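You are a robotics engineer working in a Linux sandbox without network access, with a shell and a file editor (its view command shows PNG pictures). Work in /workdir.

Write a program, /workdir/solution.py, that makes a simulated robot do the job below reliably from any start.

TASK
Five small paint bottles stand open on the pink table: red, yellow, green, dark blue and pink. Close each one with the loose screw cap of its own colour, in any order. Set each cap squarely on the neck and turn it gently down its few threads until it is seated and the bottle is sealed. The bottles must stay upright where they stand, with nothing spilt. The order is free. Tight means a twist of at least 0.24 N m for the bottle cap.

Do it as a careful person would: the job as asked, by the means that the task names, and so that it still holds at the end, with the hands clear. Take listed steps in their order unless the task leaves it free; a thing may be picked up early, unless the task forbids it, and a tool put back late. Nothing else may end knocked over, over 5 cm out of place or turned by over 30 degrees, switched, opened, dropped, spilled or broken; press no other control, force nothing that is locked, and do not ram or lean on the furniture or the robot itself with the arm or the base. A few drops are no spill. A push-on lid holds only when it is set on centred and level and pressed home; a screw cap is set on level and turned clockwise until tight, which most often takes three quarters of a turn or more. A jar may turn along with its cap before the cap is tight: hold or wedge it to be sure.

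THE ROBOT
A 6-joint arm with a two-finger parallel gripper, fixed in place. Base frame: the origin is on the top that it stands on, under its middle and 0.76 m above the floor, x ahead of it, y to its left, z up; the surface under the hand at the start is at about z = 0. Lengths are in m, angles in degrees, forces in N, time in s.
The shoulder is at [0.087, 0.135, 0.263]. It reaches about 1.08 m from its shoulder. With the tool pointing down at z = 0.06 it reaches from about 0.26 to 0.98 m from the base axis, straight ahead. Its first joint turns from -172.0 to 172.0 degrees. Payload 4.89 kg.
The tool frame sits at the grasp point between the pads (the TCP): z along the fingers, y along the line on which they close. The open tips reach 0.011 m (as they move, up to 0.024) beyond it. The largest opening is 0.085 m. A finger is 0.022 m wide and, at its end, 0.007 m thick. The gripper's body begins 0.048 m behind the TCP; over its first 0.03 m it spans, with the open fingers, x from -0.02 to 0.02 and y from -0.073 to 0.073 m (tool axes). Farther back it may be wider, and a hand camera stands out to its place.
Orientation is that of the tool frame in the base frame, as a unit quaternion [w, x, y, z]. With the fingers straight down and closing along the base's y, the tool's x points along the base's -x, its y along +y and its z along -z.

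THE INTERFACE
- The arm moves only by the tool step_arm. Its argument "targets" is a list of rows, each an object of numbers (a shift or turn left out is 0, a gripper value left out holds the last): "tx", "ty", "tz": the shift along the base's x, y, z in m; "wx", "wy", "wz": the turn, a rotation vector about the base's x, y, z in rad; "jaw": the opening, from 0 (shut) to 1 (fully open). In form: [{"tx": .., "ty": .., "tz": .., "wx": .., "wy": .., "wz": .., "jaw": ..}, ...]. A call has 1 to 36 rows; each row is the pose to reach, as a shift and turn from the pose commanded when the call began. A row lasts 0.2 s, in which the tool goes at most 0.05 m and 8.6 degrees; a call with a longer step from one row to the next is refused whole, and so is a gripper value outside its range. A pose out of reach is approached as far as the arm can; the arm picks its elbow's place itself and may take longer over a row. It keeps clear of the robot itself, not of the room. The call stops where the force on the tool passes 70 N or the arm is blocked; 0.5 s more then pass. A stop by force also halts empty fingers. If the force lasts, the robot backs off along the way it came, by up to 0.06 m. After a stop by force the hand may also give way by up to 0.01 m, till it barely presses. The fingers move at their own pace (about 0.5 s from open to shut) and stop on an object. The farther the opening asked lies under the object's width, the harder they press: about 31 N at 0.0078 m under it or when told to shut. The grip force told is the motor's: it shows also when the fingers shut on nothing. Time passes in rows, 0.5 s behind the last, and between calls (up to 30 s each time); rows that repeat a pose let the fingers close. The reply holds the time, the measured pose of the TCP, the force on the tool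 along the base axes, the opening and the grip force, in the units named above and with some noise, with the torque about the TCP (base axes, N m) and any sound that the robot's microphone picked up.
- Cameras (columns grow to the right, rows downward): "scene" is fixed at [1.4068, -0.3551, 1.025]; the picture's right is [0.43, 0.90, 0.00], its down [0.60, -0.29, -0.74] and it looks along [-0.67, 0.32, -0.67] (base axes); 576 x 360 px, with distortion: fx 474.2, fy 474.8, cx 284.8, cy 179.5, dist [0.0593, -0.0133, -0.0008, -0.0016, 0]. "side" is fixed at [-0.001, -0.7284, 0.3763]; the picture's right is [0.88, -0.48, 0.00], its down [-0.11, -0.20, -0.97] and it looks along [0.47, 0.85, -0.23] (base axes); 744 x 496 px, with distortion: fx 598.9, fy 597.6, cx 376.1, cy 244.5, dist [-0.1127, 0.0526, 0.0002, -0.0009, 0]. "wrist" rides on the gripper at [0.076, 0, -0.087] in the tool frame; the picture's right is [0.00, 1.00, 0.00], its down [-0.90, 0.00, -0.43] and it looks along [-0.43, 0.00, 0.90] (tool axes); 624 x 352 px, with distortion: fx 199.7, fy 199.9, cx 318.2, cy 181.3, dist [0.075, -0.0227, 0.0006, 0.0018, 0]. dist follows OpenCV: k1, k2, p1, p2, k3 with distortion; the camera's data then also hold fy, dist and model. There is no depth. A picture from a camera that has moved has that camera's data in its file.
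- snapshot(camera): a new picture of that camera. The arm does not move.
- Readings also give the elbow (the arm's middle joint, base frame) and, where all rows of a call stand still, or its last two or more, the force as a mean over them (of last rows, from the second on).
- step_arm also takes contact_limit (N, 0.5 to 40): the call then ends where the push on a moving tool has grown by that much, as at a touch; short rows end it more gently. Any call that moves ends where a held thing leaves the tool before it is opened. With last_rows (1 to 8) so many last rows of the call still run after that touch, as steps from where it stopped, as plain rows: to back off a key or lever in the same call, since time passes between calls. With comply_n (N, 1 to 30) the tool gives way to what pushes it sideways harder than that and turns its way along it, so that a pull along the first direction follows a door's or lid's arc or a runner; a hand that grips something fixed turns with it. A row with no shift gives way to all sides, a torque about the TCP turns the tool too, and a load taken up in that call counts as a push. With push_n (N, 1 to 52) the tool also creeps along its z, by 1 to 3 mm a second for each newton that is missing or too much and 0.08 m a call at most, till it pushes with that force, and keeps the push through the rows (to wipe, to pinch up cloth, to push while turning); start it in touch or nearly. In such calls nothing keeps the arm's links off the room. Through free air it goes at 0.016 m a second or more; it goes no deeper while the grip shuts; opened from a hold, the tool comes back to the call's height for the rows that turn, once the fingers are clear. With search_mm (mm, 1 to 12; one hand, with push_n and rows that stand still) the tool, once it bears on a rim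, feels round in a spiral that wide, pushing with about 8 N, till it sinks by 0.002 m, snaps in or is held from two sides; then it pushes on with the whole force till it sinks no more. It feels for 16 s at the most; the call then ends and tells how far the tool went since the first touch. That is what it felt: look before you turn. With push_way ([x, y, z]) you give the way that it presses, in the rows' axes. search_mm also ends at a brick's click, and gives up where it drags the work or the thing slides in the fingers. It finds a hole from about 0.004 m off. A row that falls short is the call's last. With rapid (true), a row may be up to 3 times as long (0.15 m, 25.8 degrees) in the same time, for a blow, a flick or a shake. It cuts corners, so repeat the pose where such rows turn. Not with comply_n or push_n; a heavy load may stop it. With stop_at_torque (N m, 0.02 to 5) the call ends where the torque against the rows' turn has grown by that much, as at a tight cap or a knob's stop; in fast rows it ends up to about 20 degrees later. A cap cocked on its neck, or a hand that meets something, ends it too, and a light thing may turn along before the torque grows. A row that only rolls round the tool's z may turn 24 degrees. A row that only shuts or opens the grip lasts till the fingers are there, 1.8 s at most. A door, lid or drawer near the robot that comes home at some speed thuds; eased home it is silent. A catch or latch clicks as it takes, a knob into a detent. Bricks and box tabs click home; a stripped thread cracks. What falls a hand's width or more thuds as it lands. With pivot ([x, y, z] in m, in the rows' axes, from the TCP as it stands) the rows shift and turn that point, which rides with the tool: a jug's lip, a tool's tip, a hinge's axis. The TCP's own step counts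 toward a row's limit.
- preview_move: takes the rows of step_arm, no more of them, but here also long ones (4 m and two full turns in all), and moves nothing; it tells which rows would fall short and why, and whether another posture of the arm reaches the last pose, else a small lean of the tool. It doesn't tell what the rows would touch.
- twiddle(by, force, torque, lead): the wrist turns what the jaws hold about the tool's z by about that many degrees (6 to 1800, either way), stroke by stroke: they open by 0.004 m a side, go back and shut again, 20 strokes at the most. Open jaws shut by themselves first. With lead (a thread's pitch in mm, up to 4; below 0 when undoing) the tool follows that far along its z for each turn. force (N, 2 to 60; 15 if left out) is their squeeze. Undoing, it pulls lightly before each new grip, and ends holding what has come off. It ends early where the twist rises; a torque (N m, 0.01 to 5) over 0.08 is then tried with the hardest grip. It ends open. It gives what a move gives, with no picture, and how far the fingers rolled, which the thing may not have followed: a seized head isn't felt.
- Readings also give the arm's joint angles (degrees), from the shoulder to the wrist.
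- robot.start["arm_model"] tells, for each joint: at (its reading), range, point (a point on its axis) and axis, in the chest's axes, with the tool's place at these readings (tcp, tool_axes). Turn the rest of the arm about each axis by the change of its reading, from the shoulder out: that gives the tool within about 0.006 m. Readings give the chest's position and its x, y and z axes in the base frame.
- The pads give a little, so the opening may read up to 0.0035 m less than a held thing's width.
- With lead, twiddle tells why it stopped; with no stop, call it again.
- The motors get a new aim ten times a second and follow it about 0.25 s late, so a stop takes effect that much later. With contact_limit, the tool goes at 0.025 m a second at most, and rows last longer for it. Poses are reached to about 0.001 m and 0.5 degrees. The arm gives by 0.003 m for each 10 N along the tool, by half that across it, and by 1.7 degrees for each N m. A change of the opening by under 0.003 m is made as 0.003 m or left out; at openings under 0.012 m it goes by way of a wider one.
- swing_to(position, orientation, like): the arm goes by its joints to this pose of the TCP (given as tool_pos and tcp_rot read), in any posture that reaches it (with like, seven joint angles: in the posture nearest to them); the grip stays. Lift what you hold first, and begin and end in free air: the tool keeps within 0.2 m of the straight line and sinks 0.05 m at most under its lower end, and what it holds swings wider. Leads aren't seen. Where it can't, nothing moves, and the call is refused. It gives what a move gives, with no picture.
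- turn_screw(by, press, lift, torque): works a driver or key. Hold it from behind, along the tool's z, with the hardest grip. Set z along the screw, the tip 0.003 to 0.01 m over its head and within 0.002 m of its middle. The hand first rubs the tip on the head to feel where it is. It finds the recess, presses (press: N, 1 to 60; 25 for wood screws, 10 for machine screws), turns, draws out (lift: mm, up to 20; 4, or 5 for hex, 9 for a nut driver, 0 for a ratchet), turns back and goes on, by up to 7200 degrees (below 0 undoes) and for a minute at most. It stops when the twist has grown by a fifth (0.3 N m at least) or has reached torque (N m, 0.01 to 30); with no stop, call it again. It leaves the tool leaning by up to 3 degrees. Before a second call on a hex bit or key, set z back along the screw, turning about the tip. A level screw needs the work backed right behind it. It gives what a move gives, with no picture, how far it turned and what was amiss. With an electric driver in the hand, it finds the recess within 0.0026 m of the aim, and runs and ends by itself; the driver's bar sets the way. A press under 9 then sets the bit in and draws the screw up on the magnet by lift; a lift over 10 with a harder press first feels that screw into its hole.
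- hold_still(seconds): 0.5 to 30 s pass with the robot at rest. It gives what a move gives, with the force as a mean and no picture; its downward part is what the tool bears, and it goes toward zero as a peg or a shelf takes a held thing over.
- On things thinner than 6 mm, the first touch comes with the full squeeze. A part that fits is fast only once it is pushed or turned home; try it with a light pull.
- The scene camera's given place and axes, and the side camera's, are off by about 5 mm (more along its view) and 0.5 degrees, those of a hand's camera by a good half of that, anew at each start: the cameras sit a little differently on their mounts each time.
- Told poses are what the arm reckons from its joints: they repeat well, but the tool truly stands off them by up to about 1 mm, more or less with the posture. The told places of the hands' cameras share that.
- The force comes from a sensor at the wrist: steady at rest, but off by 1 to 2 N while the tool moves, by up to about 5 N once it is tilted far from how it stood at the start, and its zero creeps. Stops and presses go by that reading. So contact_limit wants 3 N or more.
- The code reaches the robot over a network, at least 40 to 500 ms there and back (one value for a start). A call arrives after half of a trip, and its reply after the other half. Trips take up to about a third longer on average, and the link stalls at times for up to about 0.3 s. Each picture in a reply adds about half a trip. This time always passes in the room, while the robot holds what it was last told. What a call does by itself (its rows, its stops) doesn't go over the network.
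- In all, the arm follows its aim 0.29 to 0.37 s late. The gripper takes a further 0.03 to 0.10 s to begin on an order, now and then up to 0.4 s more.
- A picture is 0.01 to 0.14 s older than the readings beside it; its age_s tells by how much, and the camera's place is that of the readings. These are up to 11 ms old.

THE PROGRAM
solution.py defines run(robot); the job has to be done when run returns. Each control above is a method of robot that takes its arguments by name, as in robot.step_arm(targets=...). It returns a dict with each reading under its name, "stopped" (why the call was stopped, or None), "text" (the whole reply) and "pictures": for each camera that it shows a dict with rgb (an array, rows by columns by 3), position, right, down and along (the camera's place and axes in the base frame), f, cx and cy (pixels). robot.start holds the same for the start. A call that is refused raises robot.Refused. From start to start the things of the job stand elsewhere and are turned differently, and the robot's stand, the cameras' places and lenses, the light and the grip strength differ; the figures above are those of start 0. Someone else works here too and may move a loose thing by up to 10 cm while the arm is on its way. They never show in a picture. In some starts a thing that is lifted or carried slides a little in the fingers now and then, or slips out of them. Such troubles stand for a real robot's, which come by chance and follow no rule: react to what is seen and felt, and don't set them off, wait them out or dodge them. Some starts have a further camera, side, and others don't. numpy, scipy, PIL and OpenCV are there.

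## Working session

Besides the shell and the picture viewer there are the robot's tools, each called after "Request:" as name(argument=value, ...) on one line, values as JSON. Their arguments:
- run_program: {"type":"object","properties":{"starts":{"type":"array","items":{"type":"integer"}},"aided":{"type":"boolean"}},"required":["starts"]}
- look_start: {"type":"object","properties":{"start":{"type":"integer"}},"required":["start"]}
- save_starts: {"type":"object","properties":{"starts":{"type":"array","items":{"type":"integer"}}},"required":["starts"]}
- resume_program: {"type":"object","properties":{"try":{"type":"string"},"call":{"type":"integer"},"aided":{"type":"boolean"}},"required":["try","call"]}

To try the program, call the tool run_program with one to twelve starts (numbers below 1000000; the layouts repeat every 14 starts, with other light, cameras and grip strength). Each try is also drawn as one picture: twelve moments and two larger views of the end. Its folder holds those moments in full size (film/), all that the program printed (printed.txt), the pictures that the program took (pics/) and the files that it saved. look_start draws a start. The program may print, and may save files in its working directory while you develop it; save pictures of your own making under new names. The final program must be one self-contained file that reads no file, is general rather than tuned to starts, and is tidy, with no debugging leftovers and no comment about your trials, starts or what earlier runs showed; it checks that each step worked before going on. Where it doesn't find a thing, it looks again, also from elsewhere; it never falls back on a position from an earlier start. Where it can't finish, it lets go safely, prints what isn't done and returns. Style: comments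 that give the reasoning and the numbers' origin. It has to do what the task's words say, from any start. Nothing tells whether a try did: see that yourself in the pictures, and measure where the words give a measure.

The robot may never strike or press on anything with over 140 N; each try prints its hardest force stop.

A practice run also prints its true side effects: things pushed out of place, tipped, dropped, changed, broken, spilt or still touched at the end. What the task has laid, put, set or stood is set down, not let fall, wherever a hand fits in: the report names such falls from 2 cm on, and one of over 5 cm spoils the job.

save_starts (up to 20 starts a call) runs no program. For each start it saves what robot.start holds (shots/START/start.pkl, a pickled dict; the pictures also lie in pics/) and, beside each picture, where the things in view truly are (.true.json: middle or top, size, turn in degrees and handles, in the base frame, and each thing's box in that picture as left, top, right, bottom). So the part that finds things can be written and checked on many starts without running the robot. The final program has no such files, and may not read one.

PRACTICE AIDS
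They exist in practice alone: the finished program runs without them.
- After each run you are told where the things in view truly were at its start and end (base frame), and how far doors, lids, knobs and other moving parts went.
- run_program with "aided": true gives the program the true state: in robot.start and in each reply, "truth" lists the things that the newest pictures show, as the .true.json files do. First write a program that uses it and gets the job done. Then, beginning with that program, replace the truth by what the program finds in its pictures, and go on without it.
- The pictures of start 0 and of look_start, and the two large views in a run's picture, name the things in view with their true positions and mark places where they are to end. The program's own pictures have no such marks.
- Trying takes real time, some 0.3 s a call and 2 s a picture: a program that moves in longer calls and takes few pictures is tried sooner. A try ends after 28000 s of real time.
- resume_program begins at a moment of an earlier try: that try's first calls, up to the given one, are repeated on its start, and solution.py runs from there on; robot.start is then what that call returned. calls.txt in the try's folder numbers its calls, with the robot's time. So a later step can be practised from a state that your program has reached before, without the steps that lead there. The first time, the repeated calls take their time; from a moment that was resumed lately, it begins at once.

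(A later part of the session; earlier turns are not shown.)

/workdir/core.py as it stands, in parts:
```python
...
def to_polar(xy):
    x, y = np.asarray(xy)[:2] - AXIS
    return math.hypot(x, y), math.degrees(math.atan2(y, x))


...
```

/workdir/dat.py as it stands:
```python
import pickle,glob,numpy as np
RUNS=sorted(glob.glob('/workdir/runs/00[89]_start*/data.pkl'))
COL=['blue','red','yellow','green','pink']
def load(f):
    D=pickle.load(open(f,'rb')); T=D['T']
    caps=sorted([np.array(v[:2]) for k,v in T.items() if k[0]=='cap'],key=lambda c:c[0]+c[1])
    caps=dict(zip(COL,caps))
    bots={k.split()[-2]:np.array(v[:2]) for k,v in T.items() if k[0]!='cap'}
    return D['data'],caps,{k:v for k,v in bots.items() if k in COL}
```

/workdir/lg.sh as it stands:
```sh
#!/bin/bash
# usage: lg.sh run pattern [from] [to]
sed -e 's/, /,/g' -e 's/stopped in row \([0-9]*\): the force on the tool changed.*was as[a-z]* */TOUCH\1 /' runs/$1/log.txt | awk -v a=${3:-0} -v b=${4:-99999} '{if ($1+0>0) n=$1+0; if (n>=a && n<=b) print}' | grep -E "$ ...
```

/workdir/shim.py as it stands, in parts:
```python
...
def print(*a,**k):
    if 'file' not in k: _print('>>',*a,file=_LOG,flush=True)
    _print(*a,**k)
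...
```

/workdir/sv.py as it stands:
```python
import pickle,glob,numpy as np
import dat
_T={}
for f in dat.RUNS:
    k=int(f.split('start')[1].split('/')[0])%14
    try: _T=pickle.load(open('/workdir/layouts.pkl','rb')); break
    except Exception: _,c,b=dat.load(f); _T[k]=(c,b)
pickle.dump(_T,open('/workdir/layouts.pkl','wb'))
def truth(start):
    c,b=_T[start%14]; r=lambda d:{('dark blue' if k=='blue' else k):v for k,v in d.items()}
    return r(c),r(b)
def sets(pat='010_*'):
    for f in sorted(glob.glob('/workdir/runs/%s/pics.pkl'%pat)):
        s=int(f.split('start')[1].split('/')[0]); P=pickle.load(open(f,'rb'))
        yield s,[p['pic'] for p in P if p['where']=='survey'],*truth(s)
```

View /tmp/a.png

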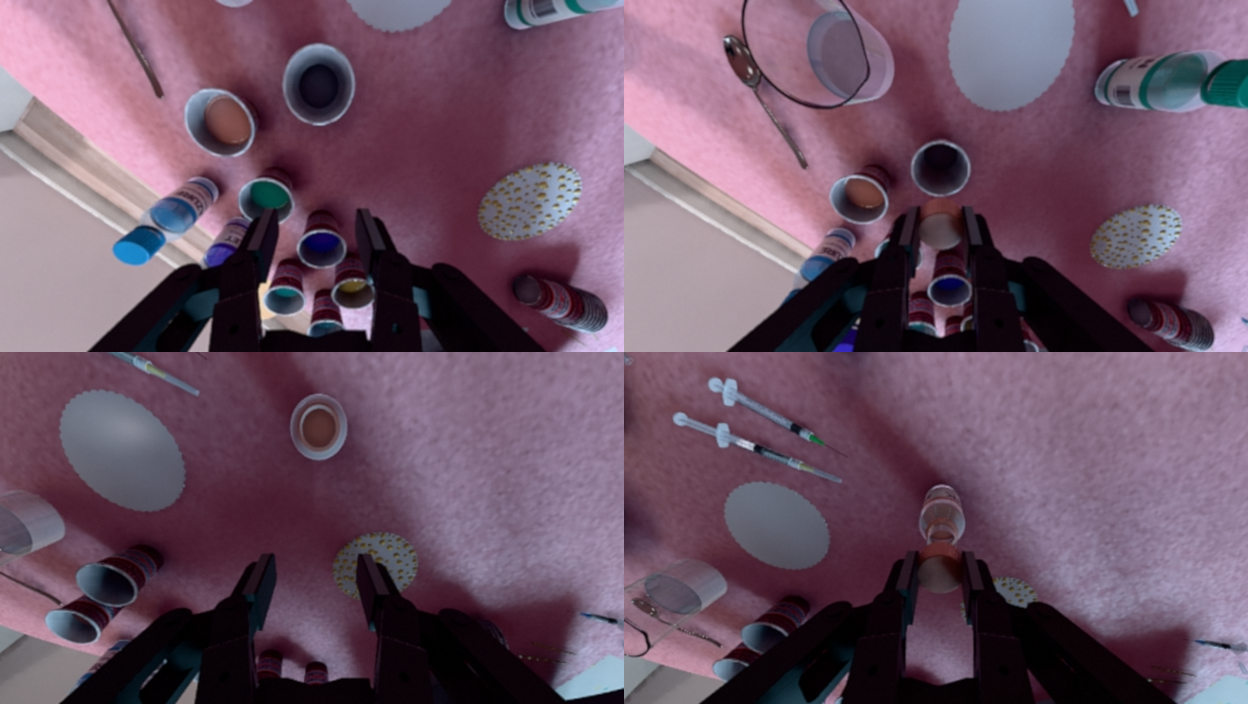

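```bash
cd /workdir && python3 summ.py 015_start42; python3 summ.py 015_start41; cat > /tmp/s2.py <<'E'
import sys; sys.path.insert(0,'/workdir')
import pickle,numpy as np,glob
for f in sorted(glob.glob('runs/01[1-5]_*/pics.pkl')):
    P=pickle.load(open(f,'rb')); print(f)
    last={}
    for p in P:
        for t in p['truth'] or []:
            k=t['name']
            if k=='bottle cap': continue
            c=np.array(t['centre'])
            if k in last and np.linalg.norm(c-last[k][0])>0.008: print('  ',k,last[k],'->',c,p['n'],p['where'],p['p'])
            last[k]=(c,p['n'])
E
python3 /tmp/s2.py
```

```text
== 015_start42
SURVEY21 #74 grip36N fit!0.33 <-1.5 true [-0.5 0.1 2.5]> tap131.0 <-2.0 true [-0.6 0.2 2. ]> r130.7 r129.8 r128.9 r128.2 r128.4 #101 top137.7(-23) 12 20 26 21 31 31 33 59N(-30) 
    >> The dark blue bottle is closed and tight.
#137 grip36N <0.0 true [-0.8 -0. 0.2]> tap125.2 <2.5 true [-0.3 -0.1 -2.8]> r125.1 r124.5 r123.5 r123.0 r123.1 #163 top138.0(-23) 13 16 19 23 25 26 32 34 57N(-30) 
    >> The red bottle is closed and tight.
fit!0.10 SURVEY5 fit!0.08 #220 grip36N fit!0.31 <4.0 true [-0.7 -0.3 -1.9]> tap134.5 tap134.7 tap134.4 tap134.8 tap134.8 tap125.1 <2.5 true [-0.7 0.5 -2.8]> r125.0 r124.6 r123.5 r122.9 r123.1 #258 top137.8(52) 11 15 18 20 23 26 26 33 36 57N(45) 
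    >> The yellow bottle is closed and tight.
#296 grip36N <0.0 true [-0. 0.3 0.4]> tap127.5 <0.0 true [-0.5 0.1 -0.7]> r127.5 r126.7 r125.8 r125.0 r125.3 #322 top137.7(-73) 12 16 20 23 26 28 36 34 59N(-80) 
    >> The green bottle is closed and tight.
#358 grip36N <5.5 true [-1.5 0.3 -2.4]> tap134.3 tap134.2 tap134.3 tap134.2 tap134.3 tap134.2 tap133.8 tap134.1 tap134.2 tap134.3 tap134.1 tap134.3 tap134.3 tap134.1 tap134.3 tap134.1 tap134.2 tap125.0 <4.5 true [-1.4 0.5 -2.9]> r124.9 r124.0 r123.4 r122.2 r122.4 #422 top137.6(-161) 13 17 20 25 28 27 26 36 58N(-165) 
    >> The pink bottle is closed and tight.
== 015_start41
SURVEY24 #83 grip37N <1.5 true [ 1.8 0.8 -1.3]> tap126.4 <0.5 true [ 2.4 0.6 -1.9]> r126.4 r125.7 r124.8 r124.0 r124.0 #109 top137.4(119) 16 20 27 29 30 31 57N(114) 
    >> The dark blue bottle is closed and tight.
#145 grip37N fit!0.34 <1.0 true [ 2.4 0.1 -0.2]> tap127.2 <0.0 true [ 2.1 0.5 -0.7]> r127.1 r126.4 r125.8 r124.9 r125.0 #173 top137.6(19) 12 16 20 20 26 26 21 25 28 28 33 32 57N(8) 
    >> The red bottle is closed and tight.
#215 grip37N <1.5 true [ 2.6 -0.2 0.3]> tap127.8 <1.0 true [ 2.2 -0.3 -0.4]> r127.8 r126.9 r126.3 r125.4 r125.4 #242 top137.8(20) 14 16 21 21 26 28 23 28 33 58N(12) 
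    >> The yellow bottle is closed and tight.
#281 grip37N <3.5 true [ 2.7 0.3 -4. ]> tap123.5 <2.0 true [ 2.8 0.2 -4.2]> r123.5 r123.1 r122.4 r121.5 r121.3 #309 top137.5(-12) 11 13 19 21 23 22 27 32 31 29 59N(-17) 
    >> The green bottle is closed and tight.
SURVEY2 #363 grip37N fit!0.24 <0.5 true [ 2.4 0.7 -0.3]> tap127.8 TILT2@372 <0.5 true [2.3 0.2 0.2]> r127.2 r126.7 TILT2@375 r126.3 TILT3@376 r125.3 TILT3@377 r125.3 TILT3@378 #390 top137.9(26) 12 14 19 18 23 23 25 26 30 28 31 56N(21) 
    >> The pink bottle is closed and tight.
runs/011_start42/pics.pkl
   stacked paper cup (array([0.261, 0.003, 0.029]), 2) -> [0.263 0.014 0.027] 4 survey [0.3989, 0.0293, 0.2798]
   stacked paper cup (array([0.262, 0.009, 0.028]), 4) -> [0.264 0.02  0.027] 4 survey [0.3989, 0.0293, 0.2798]
   stacked paper cup (array([0.264, 0.02 , 0.027]), 4) -> [0.261 0.003 0.029] 4 survey [0.3989, 0.0293, 0.2798]
   stacked paper cup (array([0.261, 0.003, 0.029]), 4) -> [0.265 0.025 0.026] 4 survey [0.3989, 0.0293, 0.2798]
   stacked paper cup (array([0.266, 0.03 , 0.025]), 4) -> [0.261 0.003 0.029] 6 survey [0.3678, -0.1437, 0.2796]
   cocktail stick (array([ 0.156, -0.157,  0.001]), 8) -> [ 0.132 -0.142  0.001] 8 survey [0.2548, -0.2786, 0.2802]
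   stacked paper cup (array([0.266, 0.03 , 0.025]), 6) -> [0.261 0.003 0.029] 8 survey [0.2548, -0.2786, 0.2802]
   cocktail stick (array([ 0.132, -0.142,  0.001]), 8) -> [ 0.156 -0.157  0.001] 10 survey [0.0891, -0.3382, 0.2798]
   cocktail stick (array([ 0.156, -0.157,  0.001]), 10) -> [ 0.132 -0.142  0.001] 10 survey [0.0891, -0.3382, 0.2798]
   cocktail stick (array([ 0.132, -0.142,  0.001]), 10) -> [ 0.156 -0.157  0.001] 14 survey [0.284, -0.4798, 0.2796]
   stacked paper cup (array([0.263, 0.014, 0.027]), 8) -> [0.261 0.003 0.029] 18 survey [0.5402, -0.2238, 0.2802]
   stacked paper cup (array([0.263, 0.014, 0.027]), 18) -> [0.261 0.003 0.029] 20 survey [0.5885, -0.0458, 0.2801]
   needle guard (array([ 0.129, -0.272,  0.003]), 16) -> [0.677 0.257 0.005] 22 survey [0.571, 0.1366, 0.2793]
   needle guard (array([0.677, 0.257, 0.005]), 30) -> [0.847 0.382 0.003] 39 survey [0.9634, 0.1761, 0.2807]
   needle guard (array([0.847, 0.382, 0.003]), 39) -> [0.677 0.257 0.005] 39 survey [0.9634, 0.1761, 0.2807]
   needle guard (array([0.677, 0.257, 0.005]), 39) -> [0.847 0.382 0.003] 41 survey [0.9073, 0.359, 0.2798]
   needle guard (array([0.847, 0.382, 0.003]), 41) -> [0.677 0.257 0.005] 41 survey [0.9073, 0.359, 0.2798]
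   needle guard (array([0.677, 0.257, 0.005]), 41) -> [0.847 0.382 0.003] 43 survey [0.8132, 0.5273, 0.2796]
   art brush (array([0.618, 0.766, 0.126]), 43) -> [0.588 0.748 0.125] 43 survey [0.8132, 0.5273, 0.2796]
   art brush (array([0.588, 0.748, 0.125]), 43) -> [0.606 0.769 0.126] 43 survey [0.8132, 0.5273, 0.2796]
   art brush (array([0.606, 0.769, 0.126]), 43) -> [0.591 0.761 0.126] 43 survey [0.8132, 0.5273, 0.2796]
   stacked paper cup (array([0.265, 0.025, 0.026]), 20) -> [0.261 0.003 0.029] 46 find_bottle/find/measure/view_from_above [0.2856, -0.0498, 0.1604]
   cocktail stick (array([ 0.156, -0.157,  0.001]), 46) -> [ 0.132 -0.142  0.001] 46 find_bottle/find/measure/view_from_above [0.2856, -0.0498, 0.1604]
   stacked paper cup (array([0.266, 0.03 , 0.025]), 46) -> [0.261 0.003 0.029] 48 find_bottle/find/measure/view_from_above [0.2881, -0.0589, 0.1604]
   cocktail stick (array([ 0.132, -0.142,  0.001]), 46) -> [ 0.156 -0.157  0.001] 48 find_bottle/find/measure/view_from_above [0.2881, -0.0589, 0.1604]
   cocktail stick (array([ 0.156, -0.157,  0.001]), 48) -> [ 0.132 -0.142  0.001] 48 find_bottle/find/measure/view_from_above [0.2881, -0.0589, 0.1604]
   stacked paper cup (array([0.266, 0.03 , 0.025]), 48) -> [0.261 0.003 0.029] 50 find_bottle/find/calibrate/view_from_above [0.3619, -0.0699, 0.1593]
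   cocktail stick (array([ 0.132, -0.142,  0.001]), 48) -> [ 0.156 -0.157  0.001] 50 find_bottle/find/calibrate/view_from_above [0.3619, -0.0699, 0.1593]
   cocktail stick (array([ 0.156, -0.157,  0.001]), 53) -> [ 0.132 -0.142  0.001] 53 find_bottle/find/calibrate/view_from_above [0.2424, -0.1504, 0.16]
   stacked paper cup (array([0.266, 0.03 , 0.025]), 50) -> [0.261 0.003 0.029] 53 find_bottle/find/calibrate/view_from_above [0.2424, -0.1504, 0.16]
   needle guard (array([0.847, 0.382, 0.003]), 43) -> [ 0.129 -0.272  0.003] 53 find_bottle/find/calibrate/view_from_above [0.2424, -0.1504, 0.16]
   stacked paper cup (array([0.265, 0.025, 0.026]), 53) -> [0.261 0.003 0.029] 56 find_bottle/find/measure/view_from_above [0.2875, -0.0583, 0.16]
   cocktail stick (array([ 0.132, -0.142,  0.001]), 53) -> [ 0.156 -0.157  0.001] 56 find_bottle/find/measure/view_from_above [0.2875, -0.0583, 0.16]
   cocktail stick (array([ 0.156, -0.157,  0.001]), 56) -> [ 0.132 -0.142  0.001] 56 find_bottle/find/measure/view_from_above [0.2875, -0.0583, 0.16]
   cocktail stick (array([ 0.132, -0.142,  0.001]), 56) -> [ 0.156 -0.157  0.001] 59 pick_cap/find/measure/view_from_above [0.3904, -0.2619, 0.1605]
   cocktail stick (array([ 0.156, -0.157,  0.001]), 59) -> [ 0.132 -0.142  0.001] 59 pick_cap/find/measure/view_from_above [0.3904, -0.2619, 0.1605]
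   stacked paper cup (array([0.266, 0.03 , 0.025]), 56) -> [0.261 0.003 0.029] 59 pick_cap/find/measure/view_from_above [0.3904, -0.2619, 0.1605]
   cocktail stick (array([ 0.132, -0.142,  0.001]), 59) -> [ 0.156 -0.157  0.001] 61 pick_cap/find/measure/view_from_above [0.3938, -0.2658, 0.1593]
   cocktail stick (array([ 0.156, -0.157,  0.001]), 61) -> [ 0.132 -0.142  0.001] 61 pick_cap/find/measure/view_from_above [0.3938, -0.2658, 0.1593]
   cocktail stick (array([ 0.132, -0.142,  0.001]), 61) -> [ 0.156 -0.157  0.001] 63 pick_cap/find/calibrate/view_from_above [0.4709, -0.2924, 0.1603]
   cocktail stick (array([ 0.156, -0.157,  0.001]), 66) -> [ 0.132 -0.142  0.001] 66 pick_cap/find/calibrate/view_from_above [0.3395, -0.367, 0.16]
   stacked paper cup (array([0.263, 0.014, 0.027]), 63) -> [0.261 0.003 0.029] 66 pick_cap/find/calibrate/view_from_above [0.3395, -0.367, 0.16]
   cocktail stick (array([ 0.132, -0.142,  0.001]), 66) -> [ 0.156 -0.157  0.001] 69 pick_cap/find/measure/view_from_above [0.3938, -0.2657, 0.16]
   cocktail stick (array([ 0.156, -0.157,  0.001]), 69) -> [ 0.132 -0.142  0.001] 69 pick_cap/find/measure/view_from_above [0.3938, -0.2657, 0.16]
   cocktail stick (array([ 0.132, -0.142,  0.001]), 69) -> [ 0.156 -0.157  0.001] 82 find_bottle/find/measure/view_from_above [0.2893, -0.056, 0.1597]
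   cocktail stick (array([ 0.156, -0.157,  0.001]), 82) -> [ 0.132 -0.142  0.001] 82 find_bottle/find/measure/view_from_above [0.2893, -0.056, 0.1597]
   stacked paper cup (array([0.266, 0.03 , 0.025]), 82) -> [0.261 0.003 0.029] 95 find_closed/measure/view_from_above [0.2891, -0.0556, 0.1601]
   cocktail stick (array([ 0.132, -0.142,  0.001]), 82) -> [ 0.156 -0.157  0.001] 95 find_closed/measure/view_from_above [0.2891, -0.0556, 0.1601]
   cocktail stick (array([ 0.156, -0.157,  0.001]), 95) -> [ 0.132 -0.142  0.001] 95 find_closed/measure/view_from_above [0.2891, -0.0556, 0.1601]
   stacked paper cup (array([0.266, 0.03 , 0.025]), 116) -> [0.264 0.02  0.027] 116 find_bottle/find/measure/view_from_above [0.4508, 0.018, 0.159]
   stacked paper cup (array([0.261, 0.003, 0.029]), 116) -> [0.265 0.025 0.026] 118 find_bottle/find/measure/view_from_above [0.4558, 0.0167, 0.1608]
   stacked paper cup (array([0.266, 0.03 , 0.025]), 118) -> [0.264 0.02  0.027] 118 find_bottle/find/measure/view_from_above [0.4558, 0.0167, 0.1608]
   stacked paper cup (array([0.266, 0.03 , 0.025]), 131) -> [0.264 0.02  0.027] 131 find_bottle/find/measure/view_from_above [0.4554, 0.0173, 0.1593]
   bottle of red watercolour (array([ 0.516, -0.028,  0.055]), 131) -> [ 0.516 -0.037  0.055] 146 find_closed/measure/view_from_above [0.455, 0.0173, 0.1606]
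   stacked paper cup (array([0.261, 0.003, 0.029]), 131) -> [0.265 0.025 0.026] 146 find_closed/measure/view_from_above [0.455, 0.0173, 0.1606]
   stacked paper cup (array([0.266, 0.03 , 0.025]), 146) -> [0.264 0.02  0.027] 146 find_closed/measure/view_from_above [0.455, 0.0173, 0.1606]
   stacked paper cup (array([0.261, 0.003, 0.029]), 146) -> [0.264 0.02  0.027] 148 find_closed/measure/view_from_above [0.4557, 0.0101, 0.1596]
   stacked paper cup (array([0.265, 0.025, 0.026]), 148) -> [0.263 0.014 0.027] 148 find_closed/measure/view_from_above [0.4557, 0.0101, 0.1596]
   stacked paper cup (array([0.262, 0.009, 0.028]), 148) -> [0.266 0.03  0.025] 148 find_closed/measure/view_from_above [0.4557, 0.0101, 0.1596]
   stacked paper cup (array([0.266, 0.03 , 0.025]), 148) -> [0.261 0.003 0.029] 148 find_closed/measure/view_from_above [0.4557, 0.0101, 0.1596]
   stacked paper cup (array([0.261, 0.003, 0.029]), 148) -> [0.264 0.02  0.027] 176 find_closed/measure/view_from_above [0.4566, 0.0094, 0.1601]
   stacked paper cup (array([0.263, 0.014, 0.027]), 176) -> [0.265 0.025 0.026] 176 find_closed/measure/view_from_above [0.4566, 0.0094, 0.1601]
   stacked paper cup (array([0.265, 0.025, 0.026]), 176) -> [0.262 0.009 0.028] 176 find_closed/measure/view_from_above [0.4566, 0.0094, 0.1601]
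   stacked paper cup (array([0.262, 0.009, 0.028]), 176) -> [0.266 0.03  0.025] 176 find_closed/measure/view_from_above [0.4566, 0.0094, 0.1601]
   stacked paper cup (array([0.266, 0.03 , 0.025]), 176) -> [0.261 0.003 0.029] 176 find_closed/measure/view_from_above [0.4566, 0.0094, 0.1601]
   stacked paper cup (array([0.265, 0.025, 0.026]), 178) -> [0.261 0.003 0.029] 181 find_bottle/find/survey [0.5405, -0.2235, 0.2795]
   stacked paper cup (array([0.263, 0.014, 0.027]), 181) -> [0.261 0.003 0.029] 183 find_bottle/find/survey [0.5878, -0.0464, 0.2802]
   needle guard (array([ 0.129, -0.272,  0.003]), 69) -> [0.677 0.257 0.005] 185 find_bottle/find/survey [0.7772, 0.063, 0.2793]
   needle guard (array([0.677, 0.257, 0.005]), 185) -> [0.847 0.382 0.003] 185 find_bottle/find/survey [0.7772, 0.063, 0.2793]
   stacked paper cup (array([0.265, 0.025, 0.026]), 183) -> [0.261 0.003 0.029] 192 find_bottle/find/measure/view_from_above [0.5824, -0.0719, 0.1597]
   stacked paper cup (array([0.265, 0.025, 0.026]), 192) -> [0.261 0.003 0.029] 194 find_bottle/find/measure/view_from_above [0.6082, -0.1081, 0.1604]
   stacked paper cup (array([0.265, 0.025, 0.026]), 194) -> [0.261 0.003 0.029] 196 find_bottle/find/measure/view_from_above [0.6117, -0.1122, 0.1594]
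   needle guard (array([0.847, 0.382, 0.003]), 185) -> [0.677 0.257 0.005] 198 find_bottle/find/measure/view_from_above [0.5524, 0.0283, 0.1611]
   stacked paper cup (array([0.261, 0.003, 0.029]), 198) -> [0.266 0.03  0.025] 216 find_bottle/find/measure/view_from_above [0.5551, 0.0248, 0.1603]
   stacked paper cup (array([0.261, 0.003, 0.029]), 216) -> [0.266 0.03  0.025] 228 find_closed/measure/view_from_above [0.5555, 0.0247, 0.1598]
   stacked paper cup (array([0.265, 0.025, 0.026]), 280) -> [0.261 0.003 0.029] 295 find_bottle/find/measure/view_from_above [0.6109, -0.1123, 0.1598]
   needle guard (array([0.677, 0.257, 0.005]), 309) -> [0.847 0.382 0.003] 309 find_bottle/find/measure/view_from_above [0.7911, 0.1795, 0.1595]
   needle guard (array([0.847, 0.382, 0.003]), 309) -> [0.677 0.257 0.005] 311 find_bottle/find/measure/view_from_above [0.7953, 0.1768, 0.1604]
   needle guard (array([0.677, 0.257, 0.005]), 311) -> [0.847 0.382 0.003] 311 find_bottle/find/measure/view_from_above [0.7953, 0.1768, 0.1604]
   needle guard (array([0.847, 0.382, 0.003]), 311) -> [0.677 0.257 0.005] 314 pick_cap/find/measure/view_from_above [0.8549, 0.1558, 0.1595]
   needle guard (array([0.677, 0.257, 0.005]), 314) -> [0.847 0.382 0.003] 314 pick_cap/find/measure/view_from_above [0.8549, 0.1558, 0.1595]
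   needle guard (array([0.847, 0.382, 0.003]), 314) -> [0.677 0.257 0.005] 322 find_bottle/find/measure/view_from_above [0.7952, 0.1771, 0.1606]
   needle guard (array([0.677, 0.257, 0.005]), 322) -> [0.847 0.382 0.003] 322 find_bottle/find/measure/view_from_above [0.7952, 0.1771, 0.1606]
   stacked paper cup (array([0.265, 0.025, 0.026]), 295) -> [0.261 0.003 0.029] 332 find_closed/measure/view_from_above [0.2897, -0.056, 0.1597]
   cocktail stick (array([ 0.132, -0.142,  0.001]), 95) -> [ 0.156 -0.157  0.001] 332 find_closed/measure/view_from_above [0.2897, -0.056, 0.1597]
   cocktail stick (array([ 0.156, -0.157,  0.001]), 332) -> [ 0.132 -0.142  0.001] 332 find_closed/measure/view_from_above [0.2897, -0.056, 0.1597]
   needle guard (array([0.847, 0.382, 0.003]), 322) -> [0.677 0.257 0.005] 350 find_closed/measure/view_from_above [0.557, 0.0239, 0.1603]
   stacked paper cup (array([0.262, 0.009, 0.028]), 350) -> [0.266 0.03  0.025] 376 find_closed/measure/view_from_above [0.5571, 0.0234, 0.1602]
   stacked paper cup (array([0.265, 0.025, 0.026]), 378) -> [0.261 0.003 0.029] 397 find_bottle/find/measure/view_from_above [0.6115, -0.112, 0.1599]
   stacked paper cup (array([0.265, 0.025, 0.026]), 397) -> [0.261 0.003 0.029] 410 find_closed/measure/view_from_above [0.6119, -0.1121, 0.1601]
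   stacked paper cup (array([0.265, 0.025, 0.026]), 410) -> [0.261 0.003 0.029] 462 find_closed/measure/view_from_above [0.6101, -0.1113, 0.16]
< truncated lines 115-414 >
...499, 0.0268]
   needle guard (array([0.712, 0.221, 0.005]), 286) -> [0.882 0.347 0.003] 286 pick_cap [0.8689, 0.0499, 0.0268]
   stacked paper cup (array([ 0.299, -0.021,  0.027]), 208) -> [ 0.297 -0.032  0.029] 302 find_bottle/measure [0.4322, -0.13, 0.1603]
   stacked paper cup (array([ 0.302, -0.005,  0.025]), 302) -> [ 0.297 -0.032  0.029] 305 pick_cap/measure [0.6278, -0.2575, 0.1602]
   needle guard (array([0.882, 0.347, 0.003]), 286) -> [0.712 0.221 0.005] 311 pick_cap/measure [0.7998, 0.0814, 0.1608]
   needle guard (array([0.712, 0.221, 0.005]), 311) -> [0.882 0.347 0.003] 311 pick_cap/measure [0.7998, 0.0814, 0.1608]
   needle guard (array([0.882, 0.347, 0.003]), 311) -> [0.712 0.221 0.005] 313 pick_cap/measure [0.8027, 0.0848, 0.1597]
   needle guard (array([0.712, 0.221, 0.005]), 313) -> [0.882 0.347 0.003] 313 pick_cap/measure [0.8027, 0.0848, 0.1597]
   needle guard (array([0.882, 0.347, 0.003]), 313) -> [0.712 0.221 0.005] 319 pick_cap [0.871, 0.0541, 0.027]
   needle guard (array([0.712, 0.221, 0.005]), 319) -> [0.882 0.347 0.003] 319 pick_cap [0.871, 0.0541, 0.027]
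   stacked paper cup (array([ 0.299, -0.021,  0.027]), 305) -> [ 0.297 -0.032  0.029] 336 find_bottle/measure [0.4323, -0.1311, 0.1598]
   stacked paper cup (array([ 0.302, -0.005,  0.025]), 336) -> [ 0.297 -0.032  0.029] 339 pick_cap/measure [0.6269, -0.2563, 0.1596]
   needle guard (array([0.882, 0.347, 0.003]), 319) -> [0.712 0.221 0.005] 345 pick_cap/measure [0.802, 0.0843, 0.1599]
   needle guard (array([0.712, 0.221, 0.005]), 345) -> [0.882 0.347 0.003] 345 pick_cap/measure [0.802, 0.0843, 0.1599]
   needle guard (array([0.882, 0.347, 0.003]), 345) -> [0.712 0.221 0.005] 353 pick_cap [0.8712, 0.0527, 0.0272]
   needle guard (array([0.712, 0.221, 0.005]), 353) -> [0.882 0.347 0.003] 353 pick_cap [0.8712, 0.0527, 0.0272]
   stacked paper cup (array([ 0.299, -0.021,  0.027]), 339) -> [ 0.297 -0.032  0.029] 368 find_bottle/measure [0.4328, -0.1307, 0.1594]
   stacked paper cup (array([ 0.302, -0.005,  0.025]), 368) -> [ 0.297 -0.032  0.029] 371 pick_cap/measure [0.6271, -0.2563, 0.1603]
   needle guard (array([0.882, 0.347, 0.003]), 353) -> [0.712 0.221 0.005] 377 pick_cap/measure [0.8016, 0.084, 0.1595]
   needle guard (array([0.712, 0.221, 0.005]), 377) -> [0.882 0.347 0.003] 377 pick_cap/measure [0.8016, 0.084, 0.1595]
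   needle guard (array([0.882, 0.347, 0.003]), 377) -> [0.712 0.221 0.005] 384 pick_cap [0.8717, 0.0537, 0.0277]
   needle guard (array([0.712, 0.221, 0.005]), 384) -> [0.882 0.347 0.003] 384 pick_cap [0.8717, 0.0537, 0.0277]
   stacked paper cup (array([ 0.299, -0.021,  0.027]), 371) -> [ 0.297 -0.032  0.029] 399 find_bottle/measure [0.4324, -0.1311, 0.1602]
   stacked paper cup (array([ 0.302, -0.005,  0.025]), 399) -> [ 0.297 -0.032  0.029] 402 pick_cap/measure [0.6282, -0.2707, 0.1606]
   needle guard (array([0.882, 0.347, 0.003]), 384) -> [0.712 0.221 0.005] 408 pick_cap/measure [0.8019, 0.084, 0.1598]
   needle guard (array([0.712, 0.221, 0.005]), 408) -> [0.882 0.347 0.003] 408 pick_cap/measure [0.8019, 0.084, 0.1598]
   needle guard (array([0.882, 0.347, 0.003]), 408) -> [0.712 0.221 0.005] 414 pick_cap [0.8729, 0.0535, 0.0272]
   needle guard (array([0.712, 0.221, 0.005]), 414) -> [0.882 0.347 0.003] 414 pick_cap [0.8729, 0.0535, 0.0272]
runs/015_start53/pics.pkl
   stacked paper cup (array([0.261, 0.003, 0.029]), 2) -> [0.263 0.014 0.027] 4 survey [0.3987, 0.029, 0.2801]
   stacked paper cup (array([0.262, 0.009, 0.028]), 4) -> [0.264 0.02  0.027] 4 survey [0.3987, 0.029, 0.2801]
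   stacked paper cup (array([0.264, 0.02 , 0.027]), 4) -> [0.261 0.003 0.029] 4 survey [0.3987, 0.029, 0.2801]
   stacked paper cup (array([0.261, 0.003, 0.029]), 4) -> [0.265 0.025 0.026] 4 survey [0.3987, 0.029, 0.2801]
   stacked paper cup (array([0.266, 0.03 , 0.025]), 4) -> [0.261 0.003 0.029] 6 survey [0.3678, -0.1439, 0.28]
   cocktail stick (array([ 0.156, -0.157,  0.001]), 8) -> [ 0.132 -0.142  0.001] 8 survey [0.2552, -0.2778, 0.2797]
   stacked paper cup (array([0.266, 0.03 , 0.025]), 6) -> [0.261 0.003 0.029] 8 survey [0.2552, -0.2778, 0.2797]
   cocktail stick (array([ 0.132, -0.142,  0.001]), 8) -> [ 0.156 -0.157  0.001] 10 survey [0.0899, -0.3391, 0.2794]
   cocktail stick (array([ 0.156, -0.157,  0.001]), 10) -> [ 0.132 -0.142  0.001] 10 survey [0.0899, -0.3391, 0.2794]
   cocktail stick (array([ 0.132, -0.142,  0.001]), 10) -> [ 0.156 -0.157  0.001] 14 survey [0.284, -0.48, 0.2802]
   stacked paper cup (array([0.263, 0.014, 0.027]), 8) -> [0.261 0.003 0.029] 18 survey [0.5405, -0.2236, 0.2799]
   stacked paper cup (array([0.263, 0.014, 0.027]), 18) -> [0.261 0.003 0.029] 20 survey [0.5878, -0.0461, 0.2796]
   needle guard (array([ 0.129, -0.272,  0.003]), 16) -> [0.677 0.256 0.005] 22 survey [0.5717, 0.1367, 0.2801]
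   needle guard (array([0.677, 0.256, 0.005]), 30) -> [0.847 0.382 0.003] 30 survey [0.777, 0.0631, 0.28]
   needle guard (array([0.847, 0.382, 0.003]), 41) -> [0.677 0.256 0.005] 41 survey [0.9635, 0.1756, 0.2799]
   needle guard (array([0.677, 0.256, 0.005]), 41) -> [0.847 0.382 0.003] 43 survey [0.9069, 0.3594, 0.2804]
   needle guard (array([0.847, 0.382, 0.003]), 43) -> [0.677 0.256 0.005] 43 survey [0.9069, 0.3594, 0.2804]
   needle guard (array([0.677, 0.256, 0.005]), 43) -> [0.847 0.382 0.003] 45 survey [0.8135, 0.5277, 0.2796]
   art brush (array([0.618, 0.766, 0.126]), 45) -> [0.588 0.748 0.125] 45 survey [0.8135, 0.5277, 0.2796]
   art brush (array([0.588, 0.748, 0.125]), 45) -> [0.606 0.769 0.126] 45 survey [0.8135, 0.5277, 0.2796]
   art brush (array([0.606, 0.769, 0.126]), 45) -> [0.591 0.76  0.126] 45 survey [0.8135, 0.5277, 0.2796]
   needle guard (array([0.847, 0.382, 0.003]), 45) -> [ 0.129 -0.272  0.003] 48 find_bottle/measure [0.3093, -0.4002, 0.1602]
   cocktail stick (array([ 0.156, -0.157,  0.001]), 48) -> [ 0.132 -0.142  0.001] 48 find_bottle/measure [0.3093, -0.4002, 0.1602]
   stacked paper cup (array([0.265, 0.025, 0.026]), 20) -> [0.261 0.003 0.029] 48 find_bottle/measure [0.3093, -0.4002, 0.1602]
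   cocktail stick (array([ 0.132, -0.142,  0.001]), 48) -> [ 0.156 -0.157  0.001] 50 find_bottle/measure [0.3158, -0.4061, 0.1601]
   cocktail stick (array([ 0.156, -0.157,  0.001]), 50) -> [ 0.132 -0.142  0.001] 50 find_bottle/measure [0.3158, -0.4061, 0.1601]
   cocktail stick (array([ 0.132, -0.142,  0.001]), 50) -> [ 0.156 -0.157  0.001] 52 find_bottle/calibrate [0.3826, -0.4558, 0.1599]
   cocktail stick (array([ 0.156, -0.157,  0.001]), 52) -> [ 0.132 -0.142  0.001] 52 find_bottle/calibrate [0.3826, -0.4558, 0.1599]
   cocktail stick (array([ 0.132, -0.142,  0.001]), 52) -> [ 0.156 -0.157  0.001] 55 find_bottle/calibrate [0.2356, -0.4899, 0.1596]
   cocktail stick (array([ 0.156, -0.157,  0.001]), 55) -> [ 0.132 -0.142  0.001] 55 find_bottle/calibrate [0.2356, -0.4899, 0.1596]
   cocktail stick (array([ 0.132, -0.142,  0.001]), 55) -> [ 0.156 -0.157  0.001] 58 find_bottle/measure [0.3165, -0.4076, 0.1604]
   cocktail stick (array([ 0.156, -0.157,  0.001]), 58) -> [ 0.132 -0.142  0.001] 58 find_bottle/measure [0.3165, -0.4076, 0.1604]
   cocktail stick (array([ 0.132, -0.142,  0.001]), 58) -> [ 0.156 -0.157  0.001] 60 find_bottle/measure [0.3163, -0.4034, 0.1602]
   cocktail stick (array([ 0.156, -0.157,  0.001]), 60) -> [ 0.132 -0.142  0.001] 60 find_bottle/measure [0.3163, -0.4034, 0.1602]
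   cocktail stick (array([ 0.132, -0.142,  0.001]), 60) -> [ 0.156 -0.157  0.001] 63 pick_cap/measure [0.3882, -0.2632, 0.1601]
   cocktail stick (array([ 0.156, -0.157,  0.001]), 63) -> [ 0.132 -0.142  0.001] 63 pick_cap/measure [0.3882, -0.2632, 0.1601]
   cocktail stick (array([ 0.132, -0.142,  0.001]), 63) -> [ 0.156 -0.157  0.001] 65 pick_cap/measure [0.3937, -0.2654, 0.1594]
   cocktail stick (array([ 0.156, -0.157,  0.001]), 65) -> [ 0.132 -0.142  0.001] 65 pick_cap/measure [0.3937, -0.2654, 0.1594]
   cocktail stick (array([ 0.132, -0.142,  0.001]), 65) -> [ 0.156 -0.157  0.001] 67 pick_cap/calibrate [0.4702, -0.2911, 0.1601]
   cocktail stick (array([ 0.156, -0.157,  0.001]), 70) -> [ 0.132 -0.142  0.001] 70 pick_cap/calibrate [0.3393, -0.3652, 0.1603]
   stacked paper cup (array([0.263, 0.014, 0.027]), 67) -> [0.261 0.003 0.029] 70 pick_cap/calibrate [0.3393, -0.3652, 0.1603]
   cocktail stick (array([ 0.132, -0.142,  0.001]), 70) -> [ 0.156 -0.157  0.001] 73 pick_cap/measure [0.3943, -0.2652, 0.1598]
   cocktail stick (array([ 0.156, -0.157,  0.001]), 73) -> [ 0.132 -0.142  0.001] 73 pick_cap/measure [0.3943, -0.2652, 0.1598]
   cocktail stick (array([ 0.132, -0.142,  0.001]), 73) -> [ 0.156 -0.157  0.001] 79 pick_cap [0.411, -0.3381, 0.0266]
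   cocktail stick (array([ 0.156, -0.157,  0.001]), 79) -> [ 0.132 -0.142  0.001] 79 pick_cap [0.411, -0.3381, 0.0266]
   cocktail stick (array([ 0.132, -0.142,  0.001]), 79) -> [ 0.156 -0.157  0.001] 82 find_bottle/measure [0.3162, -0.4034, 0.1597]
   cocktail stick (array([ 0.156, -0.157,  0.001]), 82) -> [ 0.132 -0.142  0.001] 82 find_bottle/measure [0.3162, -0.4034, 0.1597]
   cocktail stick (array([ 0.132, -0.142,  0.001]), 82) -> [ 0.156 -0.157  0.001] 84 set_on [0.3109, -0.4781, 0.1606]
   cocktail stick (array([ 0.156, -0.157,  0.001]), 84) -> [ 0.132 -0.142  0.001] 84 set_on [0.3109, -0.4781, 0.1606]
   cocktail stick (array([ 0.132, -0.142,  0.001]), 84) -> [ 0.156 -0.157  0.001] 88 set_on [0.3109, -0.4784, 0.1269]
   cocktail stick (array([ 0.156, -0.157,  0.001]), 88) -> [ 0.132 -0.142  0.001] 88 set_on [0.3109, -0.4784, 0.1269]
   cocktail stick (array([ 0.132, -0.142,  0.001]), 88) -> [ 0.156 -0.157  0.001] 98 find_closed/measure [0.3153, -0.4034, 0.1596]
   cocktail stick (array([ 0.156, -0.157,  0.001]), 98) -> [ 0.132 -0.142  0.001] 98 find_closed/measure [0.3153, -0.4034, 0.1596]
   cocktail stick (array([ 0.132, -0.142,  0.001]), 98) -> [ 0.156 -0.157  0.001] 129 find_closed/measure [0.3165, -0.4008, 0.1599]
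   cocktail stick (array([ 0.156, -0.157,  0.001]), 129) -> [ 0.132 -0.142  0.001] 129 find_closed/measure [0.3165, -0.4008, 0.1599]
   stacked paper cup (array([0.265, 0.025, 0.026]), 131) -> [0.261 0.003 0.029] 133 find_bottle/measure [0.5591, -0.1726, 0.1606]
   stacked paper cup (array([0.265, 0.025, 0.026]), 133) -> [0.261 0.003 0.029] 136 pick_cap/measure [0.5884, -0.2301, 0.1603]
   stacked paper cup (array([0.263, 0.014, 0.027]), 144) -> [0.261 0.003 0.029] 147 find_bottle/measure [0.5604, -0.1728, 0.1598]
   stacked paper cup (array([0.265, 0.025, 0.026]), 147) -> [0.261 0.003 0.029] 149 set_on [0.6043, -0.2325, 0.1604]
   stacked paper cup (array([0.265, 0.025, 0.026]), 162) -> [0.261 0.003 0.029] 195 find_closed/measure [0.561, -0.1706, 0.1603]
   needle guard (array([ 0.129, -0.272,  0.003]), 129) -> [0.677 0.256 0.005] 197 find_bottle/measure [0.7178, -0.0181, 0.1602]
   stacked paper cup (array([0.265, 0.025, 0.026]), 195) -> [0.261 0.003 0.029] 212 pick_cap [0.6217, -0.1271, 0.0268]
   needle guard (array([0.677, 0.256, 0.005]), 272) -> [0.847 0.382 0.003] 272 find_bottle/measure [0.7038, 0.1829, 0.1597]
   needle guard (array([0.847, 0.382, 0.003]), 272) -> [0.677 0.256 0.005] 274 find_bottle/measure [0.7068, 0.1854, 0.1597]
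   needle guard (array([0.677, 0.256, 0.005]), 274) -> [0.847 0.382 0.003] 274 find_bottle/measure [0.7068, 0.1854, 0.1597]
   needle guard (array([0.847, 0.382, 0.003]), 274) -> [0.677 0.256 0.005] 278 pick_cap/measure [0.7931, -0.0556, 0.1605]
   stacked paper cup (array([0.264, 0.02 , 0.027]), 212) -> [0.266 0.03  0.025] 288 find_bottle/measure [0.5245, 0.1586, 0.1601]
   needle guard (array([0.677, 0.256, 0.005]), 293) -> [0.847 0.382 0.003] 293 pick_cap/measure [0.7607, 0.109, 0.1593]
   needle guard (array([0.847, 0.382, 0.003]), 293) -> [0.677 0.256 0.005] 295 pick_cap/measure [0.7633, 0.1142, 0.1606]
   needle guard (array([0.677, 0.256, 0.005]), 295) -> [0.847 0.382 0.003] 295 pick_cap/measure [0.7633, 0.1142, 0.1606]
   needle guard (array([0.847, 0.382, 0.003]), 295) -> [0.677 0.256 0.005] 301 pick_cap [0.8349, 0.0855, 0.0274]
   needle guard (array([0.677, 0.256, 0.005]), 301) -> [0.847 0.382 0.003] 301 pick_cap [0.8349, 0.0855, 0.0274]
   needle guard (array([0.847, 0.382, 0.003]), 301) -> [0.677 0.256 0.005] 304 find_bottle/measure [0.5286, 0.1614, 0.1604]
   bottle of pink watercolour (array([0.601, 0.138, 0.055]), 306) -> [0.833 0.087 0.055] 316 find_bottle/measure [0.7063, 0.1854, 0.1598]
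   needle guard (array([0.677, 0.256, 0.005]), 316) -> [0.847 0.382 0.003] 316 find_bottle/measure [0.7063, 0.1854, 0.1598]
   needle guard (array([0.847, 0.382, 0.003]), 316) -> [0.677 0.256 0.005] 320 pick_cap/measure [0.7946, -0.0592, 0.1595]
   needle guard (array([0.677, 0.256, 0.005]), 330) -> [0.847 0.382 0.003] 330 find_bottle/measure [0.7066, 0.1855, 0.1599]
   needle guard (array([0.847, 0.382, 0.003]), 330) -> [0.677 0.256 0.005] 332 set_on [0.7803, 0.1653, 0.1598]
   needle guard (array([0.677, 0.256, 0.005]), 332) -> [0.847 0.382 0.003] 332 set_on [0.7803, 0.1653, 0.1598]
   needle guard (array([0.847, 0.382, 0.003]), 332) -> [0.677 0.256 0.005] 336 set_on [0.7805, 0.1645, 0.1272]
   needle guard (array([0.677, 0.256, 0.005]), 336) -> [0.847 0.382 0.003] 336 set_on [0.7805, 0.1645, 0.1272]
   needle guard (array([0.847, 0.382, 0.003]), 336) -> [0.677 0.256 0.005] 346 find_closed/measure [0.7064, 0.1855, 0.16]
   needle guard (array([0.677, 0.256, 0.005]), 346) -> [0.847 0.382 0.003] 346 find_closed/measure [0.7064, 0.1855, 0.16]
   needle guard (array([0.847, 0.382, 0.003]), 346) -> [0.677 0.256 0.005] 380 find_closed/measure [0.7072, 0.1862, 0.1596]
   needle guard (array([0.677, 0.256, 0.005]), 380) -> [0.847 0.382 0.003] 380 find_closed/measure [0.7072, 0.1862, 0.1596]
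   needle guard (array([0.847, 0.382, 0.003]), 380) -> [0.677 0.256 0.005] 382 find_bottle/measure [0.5286, 0.1615, 0.1605]
   stacked paper cup (array([0.266, 0.03 , 0.025]), 382) -> [0.261 0.003 0.029] 385 find_bottle/survey [0.5875, -0.0463, 0.2794]
   needle guard (array([0.677, 0.256, 0.005]), 399) -> [0.847 0.382 0.003] 399 pick_cap/measure [0.7643, 0.1136, 0.1602]
   needle guard (array([0.847, 0.382, 0.003]), 399) -> [0.677 0.256 0.005] 401 pick_cap/measure [0.7777, 0.1179, 0.1602]
   needle guard (array([0.677, 0.256, 0.005]), 401) -> [0.847 0.382 0.003] 401 pick_cap/measure [0.7777, 0.1179, 0.1602]
   needle guard (array([0.847, 0.382, 0.003]), 401) -> [0.677 0.256 0.005] 403 pick_cap/measure [0.7627, 0.1175, 0.1597]
   needle guard (array([0.677, 0.256, 0.005]), 403) -> [0.847 0.382 0.003] 403 pick_cap/measure [0.7627, 0.1175, 0.1597]
   needle guard (array([0.847, 0.382, 0.003]), 403) -> [0.677 0.256 0.005] 406 pick_cap/survey [0.7366, 0.247, 0.2809]
   needle guard (array([0.677, 0.256, 0.005]), 408) -> [0.847 0.382 0.003] 414 pick_cap/survey [0.9632, 0.1759, 0.28]
   needle guard (array([0.847, 0.382, 0.003]), 414) -> [0.677 0.256 0.005] 414 pick_cap/survey [0.9632, 0.1759, 0.28]
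```

```bash
cd /workdir && W=200 ./lg.sh 015_start42 'fit|spot|>>' 180 216 | head -20; python3 /tmp/s2.py | grep -E "watercolour|pics" | cut -c1-170
```

```text
   fit 2 [ 0.5185 -0.0336] 0.62 red
>> The red bottle is closed and tight.
   fit 2 [ 0.6292 -0.1258] 0.10 yellow
   spot cap 5 green 0.37 [ 0.724 -0.021]; yellow 0.32 [ 0.618 -0.126]; pink 0.23 [0.831 0.086]; red 0.16 [ 0.516 -0.014]
   spot bottle 5 green 0.31 [ 0.662 -0.162]; pink 0.31 [ 0.616 -0.014]; red 0.26 [ 0.518 -0.022]; yellow 0.20 [ 0.639 -0.123]
   fit 2 [ 0.6297 -0.1263] 0.08 yellow
   fit 2 [ 0.6636 -0.1696] 0.59 green
   fit 2 [ 0.6636 -0.1696] 0.61 green
   fit 2 [ 0.6187 -0.0199] 0.73 yellow
   fit 1 [ 0.6196 -0.124 ] 0.75 yellow
runs/011_start42/pics.pkl
   bottle of red watercolour (array([ 0.516, -0.028,  0.055]), 131) -> [ 0.516 -0.037  0.055] 146 find_closed/measure/view_from_above [0.455, 0.0173, 0.1606]
runs/012_start42/pics.pkl
runs/013_start42/pics.pkl
runs/014_start42/pics.pkl
runs/015_start41/pics.pkl
runs/015_start42/pics.pkl
runs/015_start44/pics.pkl
runs/015_start53/pics.pkl
   bottle of pink watercolour (array([0.601, 0.138, 0.055]), 306) -> [0.833 0.087 0.055] 316 find_bottle/measure [0.7063, 0.1854, 0.1598]
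```

```bash
cd /workdir && cat > /tmp/s3.py <<'E'
import re,glob,numpy as np
for f in sorted(glob.glob('runs/01[1-5]_*/log.txt')):
    print(f); prev=None; out=[]
    for l in open(f):
        m=re.match(r'(\d+) (\S*) t (\S+) (?:d\[(.*?)\] )?(\[.*?\]).*roll (\S+) F (\[.*?\]) T (\[.*?\]) w (\S+) (\S+)(.*)',l)
        if not m: continue
        c=re.findall(r'cap (\[.*?\]) (-?\d+)/(\d+)',l)
        if 0.0235<float(m[9])<0.03 and c:
            p=np.array(eval(m[5])); cc=min((np.array(eval(x[0])) for x in c),key=lambda q:np.linalg.norm(q-p)); off=1e3*(cc[2]-p[2])
            if prev is not None and abs(off-prev)>1.4: out.append('%s:%s %+.1f'%(m[1],m[2].split('/')[0][:6]+'/'+m[2].split('/')[-1][:5],off-prev))
            prev=off
        else: prev=None
    print('   ','; '.join(out))
E
python3 /tmp/s3.py; cat > /tmp/s4.py <<'E'
import sys; sys.path.insert(0,'/workdir')
import json,glob,numpy as np
from sv import truth; from core import to_polar
for k in range(14):
    c,b=truth(k); P=np.array([to_polar(v) for v in [*c.values(),*b.values()]])
    tall=[]
    for f in glob.glob('/workdir/shots/%d/**/*.true.json'%k,recursive=True):
        J=json.load(open(f)); J=J if isinstance(J,list) else J.get('things',J)
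        for t in J:
            ce=t.get('centre') or t.get('middle') or t.get('top')
            if ce and t.get('size') and ce[2]+t['size'][2]/2>0.125 and to_polar(ce)[0]<1.3: tall.append((t['name'],*np.round(to_polar(ce),2),round(ce[2]+t['size'][2]/2,2)))
    tall=sorted(set(tall),key=lambda t:t[2])
    print(k,'r %.2f..%.2f az %.0f..%.0f'%(P[:,0].min(),P[:,0].max(),P[:,1].min(),P[:,1].max()),[tuple(map(str,t)) for t in tall[:2]])
E
python3 /tmp/s4.py
```

```text
runs/011_start42/log.txt
    130:find_b/trave +10.4; 213:pick_c/rise +3.5; 214:find_b/trave +2.6; 323:set_on/trave +4.1; 395:pick_c/rise +1.6; 529:pick_c/rise +2.8; 530:find_b/trave +3.9
runs/012_start42/log.txt
    
runs/013_start42/log.txt
    
runs/014_start42/log.txt
    
runs/015_start41/log.txt
    86:find_b/trave +1.4; 283:pick_c/rise +4.0
runs/015_start42/log.txt
    77:find_b/trave -2.7; 144:set_on/trave +2.5; 222:pick_c/rise +2.5; 361:find_b/trave +2.9
runs/015_start44/log.txt
    154:find_b/trave +2.4; 296:recove/trave +5.4; 320:pick_c/rise +3.4; 330:recove/trave +3.4; 331:recove/desce +1.9; 362:recove/trave +3.0; 388:set_on/trave +3.1
runs/015_start53/log.txt
    148:set_on/trave +1.4; 214:find_b/trave +1.9; 217:set_on/trave +2.8; 308:set_on/settl +2.7
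0 r 0.29..0.82 az -44..11 []
1 r 0.33..0.89 az -62..12 []
2 r 0.46..0.81 az -44..18 []
3 r 0.43..0.74 az -72..10 []
4 r 0.32..0.77 az -81..8 []
5 r 0.29..0.83 az -53..8 []
6 r 0.35..0.74 az -76..6 []
7 r 0.42..0.74 az -72..17 []
8 r 0.35..0.86 az -64..20 []
9 r 0.42..0.74 az -73..7 []
10 r 0.38..0.86 az -60..9 []
11 r 0.49..0.78 az -62..14 []
12 r 0.43..0.90 az -59..25 []
13 r 0.41..0.93 az -67..13 []
```

```bash
cd /workdir && cat > /tmp/s4.py <<'E'
import sys; sys.path.insert(0,'/workdir')
import pickle,glob,numpy as np
from core import to_polar
ks=set()
for f in sorted(glob.glob('/workdir/runs/01[05]_*/pics.pkl')):
    P=pickle.load(open(f,'rb')); T={}
    for p in P:
        for t in p['truth'] or []:
            ks|=set(t)
            top=t['centre'][2]+t['size'][2]/2 if 'centre' in t and 'size' in t else 0
            if top>0.118 and to_polar(t['centre'])[0]<1.25: T[(t['name'],round(to_polar(t['centre'])[1]),round(to_polar(t['centre'])[0],2))]=round(top,2)
    print(f.split('/')[-2],sorted(T.items(),key=lambda kv:abs(kv[0][1]))[:2])
print(ks)
E
python3 /tmp/s4.py; ls shots | head -30; ls shots/0 shots/0/* | head -20
```

```text
010_start41 [(('art brush', 51, 0.94), 0.13), (('tall glass', 51, 0.92), 0.15)]
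010_start42 [(('art brush', 54, 0.95), 0.13), (('art brush', 55, 0.92), 0.13)]
010_start43 [(('art brush', 54, 0.9), 0.13), (('tall glass', 54, 0.88), 0.15)]
010_start44 [(('art brush', 51, 0.94), 0.13), (('tall glass', 51, 0.92), 0.15)]
010_start45 [(('art brush', 54, 0.9), 0.13), (('tall glass', 54, 0.88), 0.15)]
010_start46 [(('art brush', 51, 0.89), 0.13), (('tall glass', 51, 0.87), 0.15)]
010_start47 [(('art brush', 54, 0.9), 0.13), (('tall glass', 54, 0.88), 0.15)]
010_start48 [(('art brush', 54, 0.9), 0.13), (('tall glass', 54, 0.88), 0.15)]
010_start49 [(('art brush', 54, 0.9), 0.13), (('tall glass', 54, 0.88), 0.15)]
010_start50 [(('art brush', 54, 0.9), 0.13), (('tall glass', 54, 0.88), 0.15)]
010_start51 [(('art brush', 54, 0.9), 0.13), (('tall glass', 54, 0.88), 0.15)]
010_start52 [(('art brush', 54, 0.9), 0.13), (('tall glass', 54, 0.88), 0.15)]
015_start41 [(('bottle cap', -7, 0.43), 0.15), (('bottle cap', 9, 0.92), 0.15)]
015_start42 [(('bottle cap', 2, 0.4), 0.15), (('bottle cap', -2, 0.56), 0.15)]
015_start44 [(('bottle cap', -13, 0.45), 0.15), (('bottle cap', -18, 0.51), 0.15)]
015_start53 [(('bottle cap', -1, 0.66), 0.15), (('bottle cap', -4, 0.73), 0.15)]
{'handles', 'name', 'own_corners', 'lies_open', 'corners', 'size', 'now', 'pivot', 'shut_open', 'top_z', 'moves', 'tilt', 'yaw', 'axis', 'foot_top_z', 'centre'}
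0
1
10
11
12
13
2
3
4
5
6
7
8
9
shots/0/start.pkl

shots/0:
pics
start.pkl

shots/0/pics:
000_scene.json
000_scene.png
000_scene.true.json
000_side.json
000_side.png
000_side.true.json
000_wrist.json
000_wrist.png
000_wrist.true.json
```

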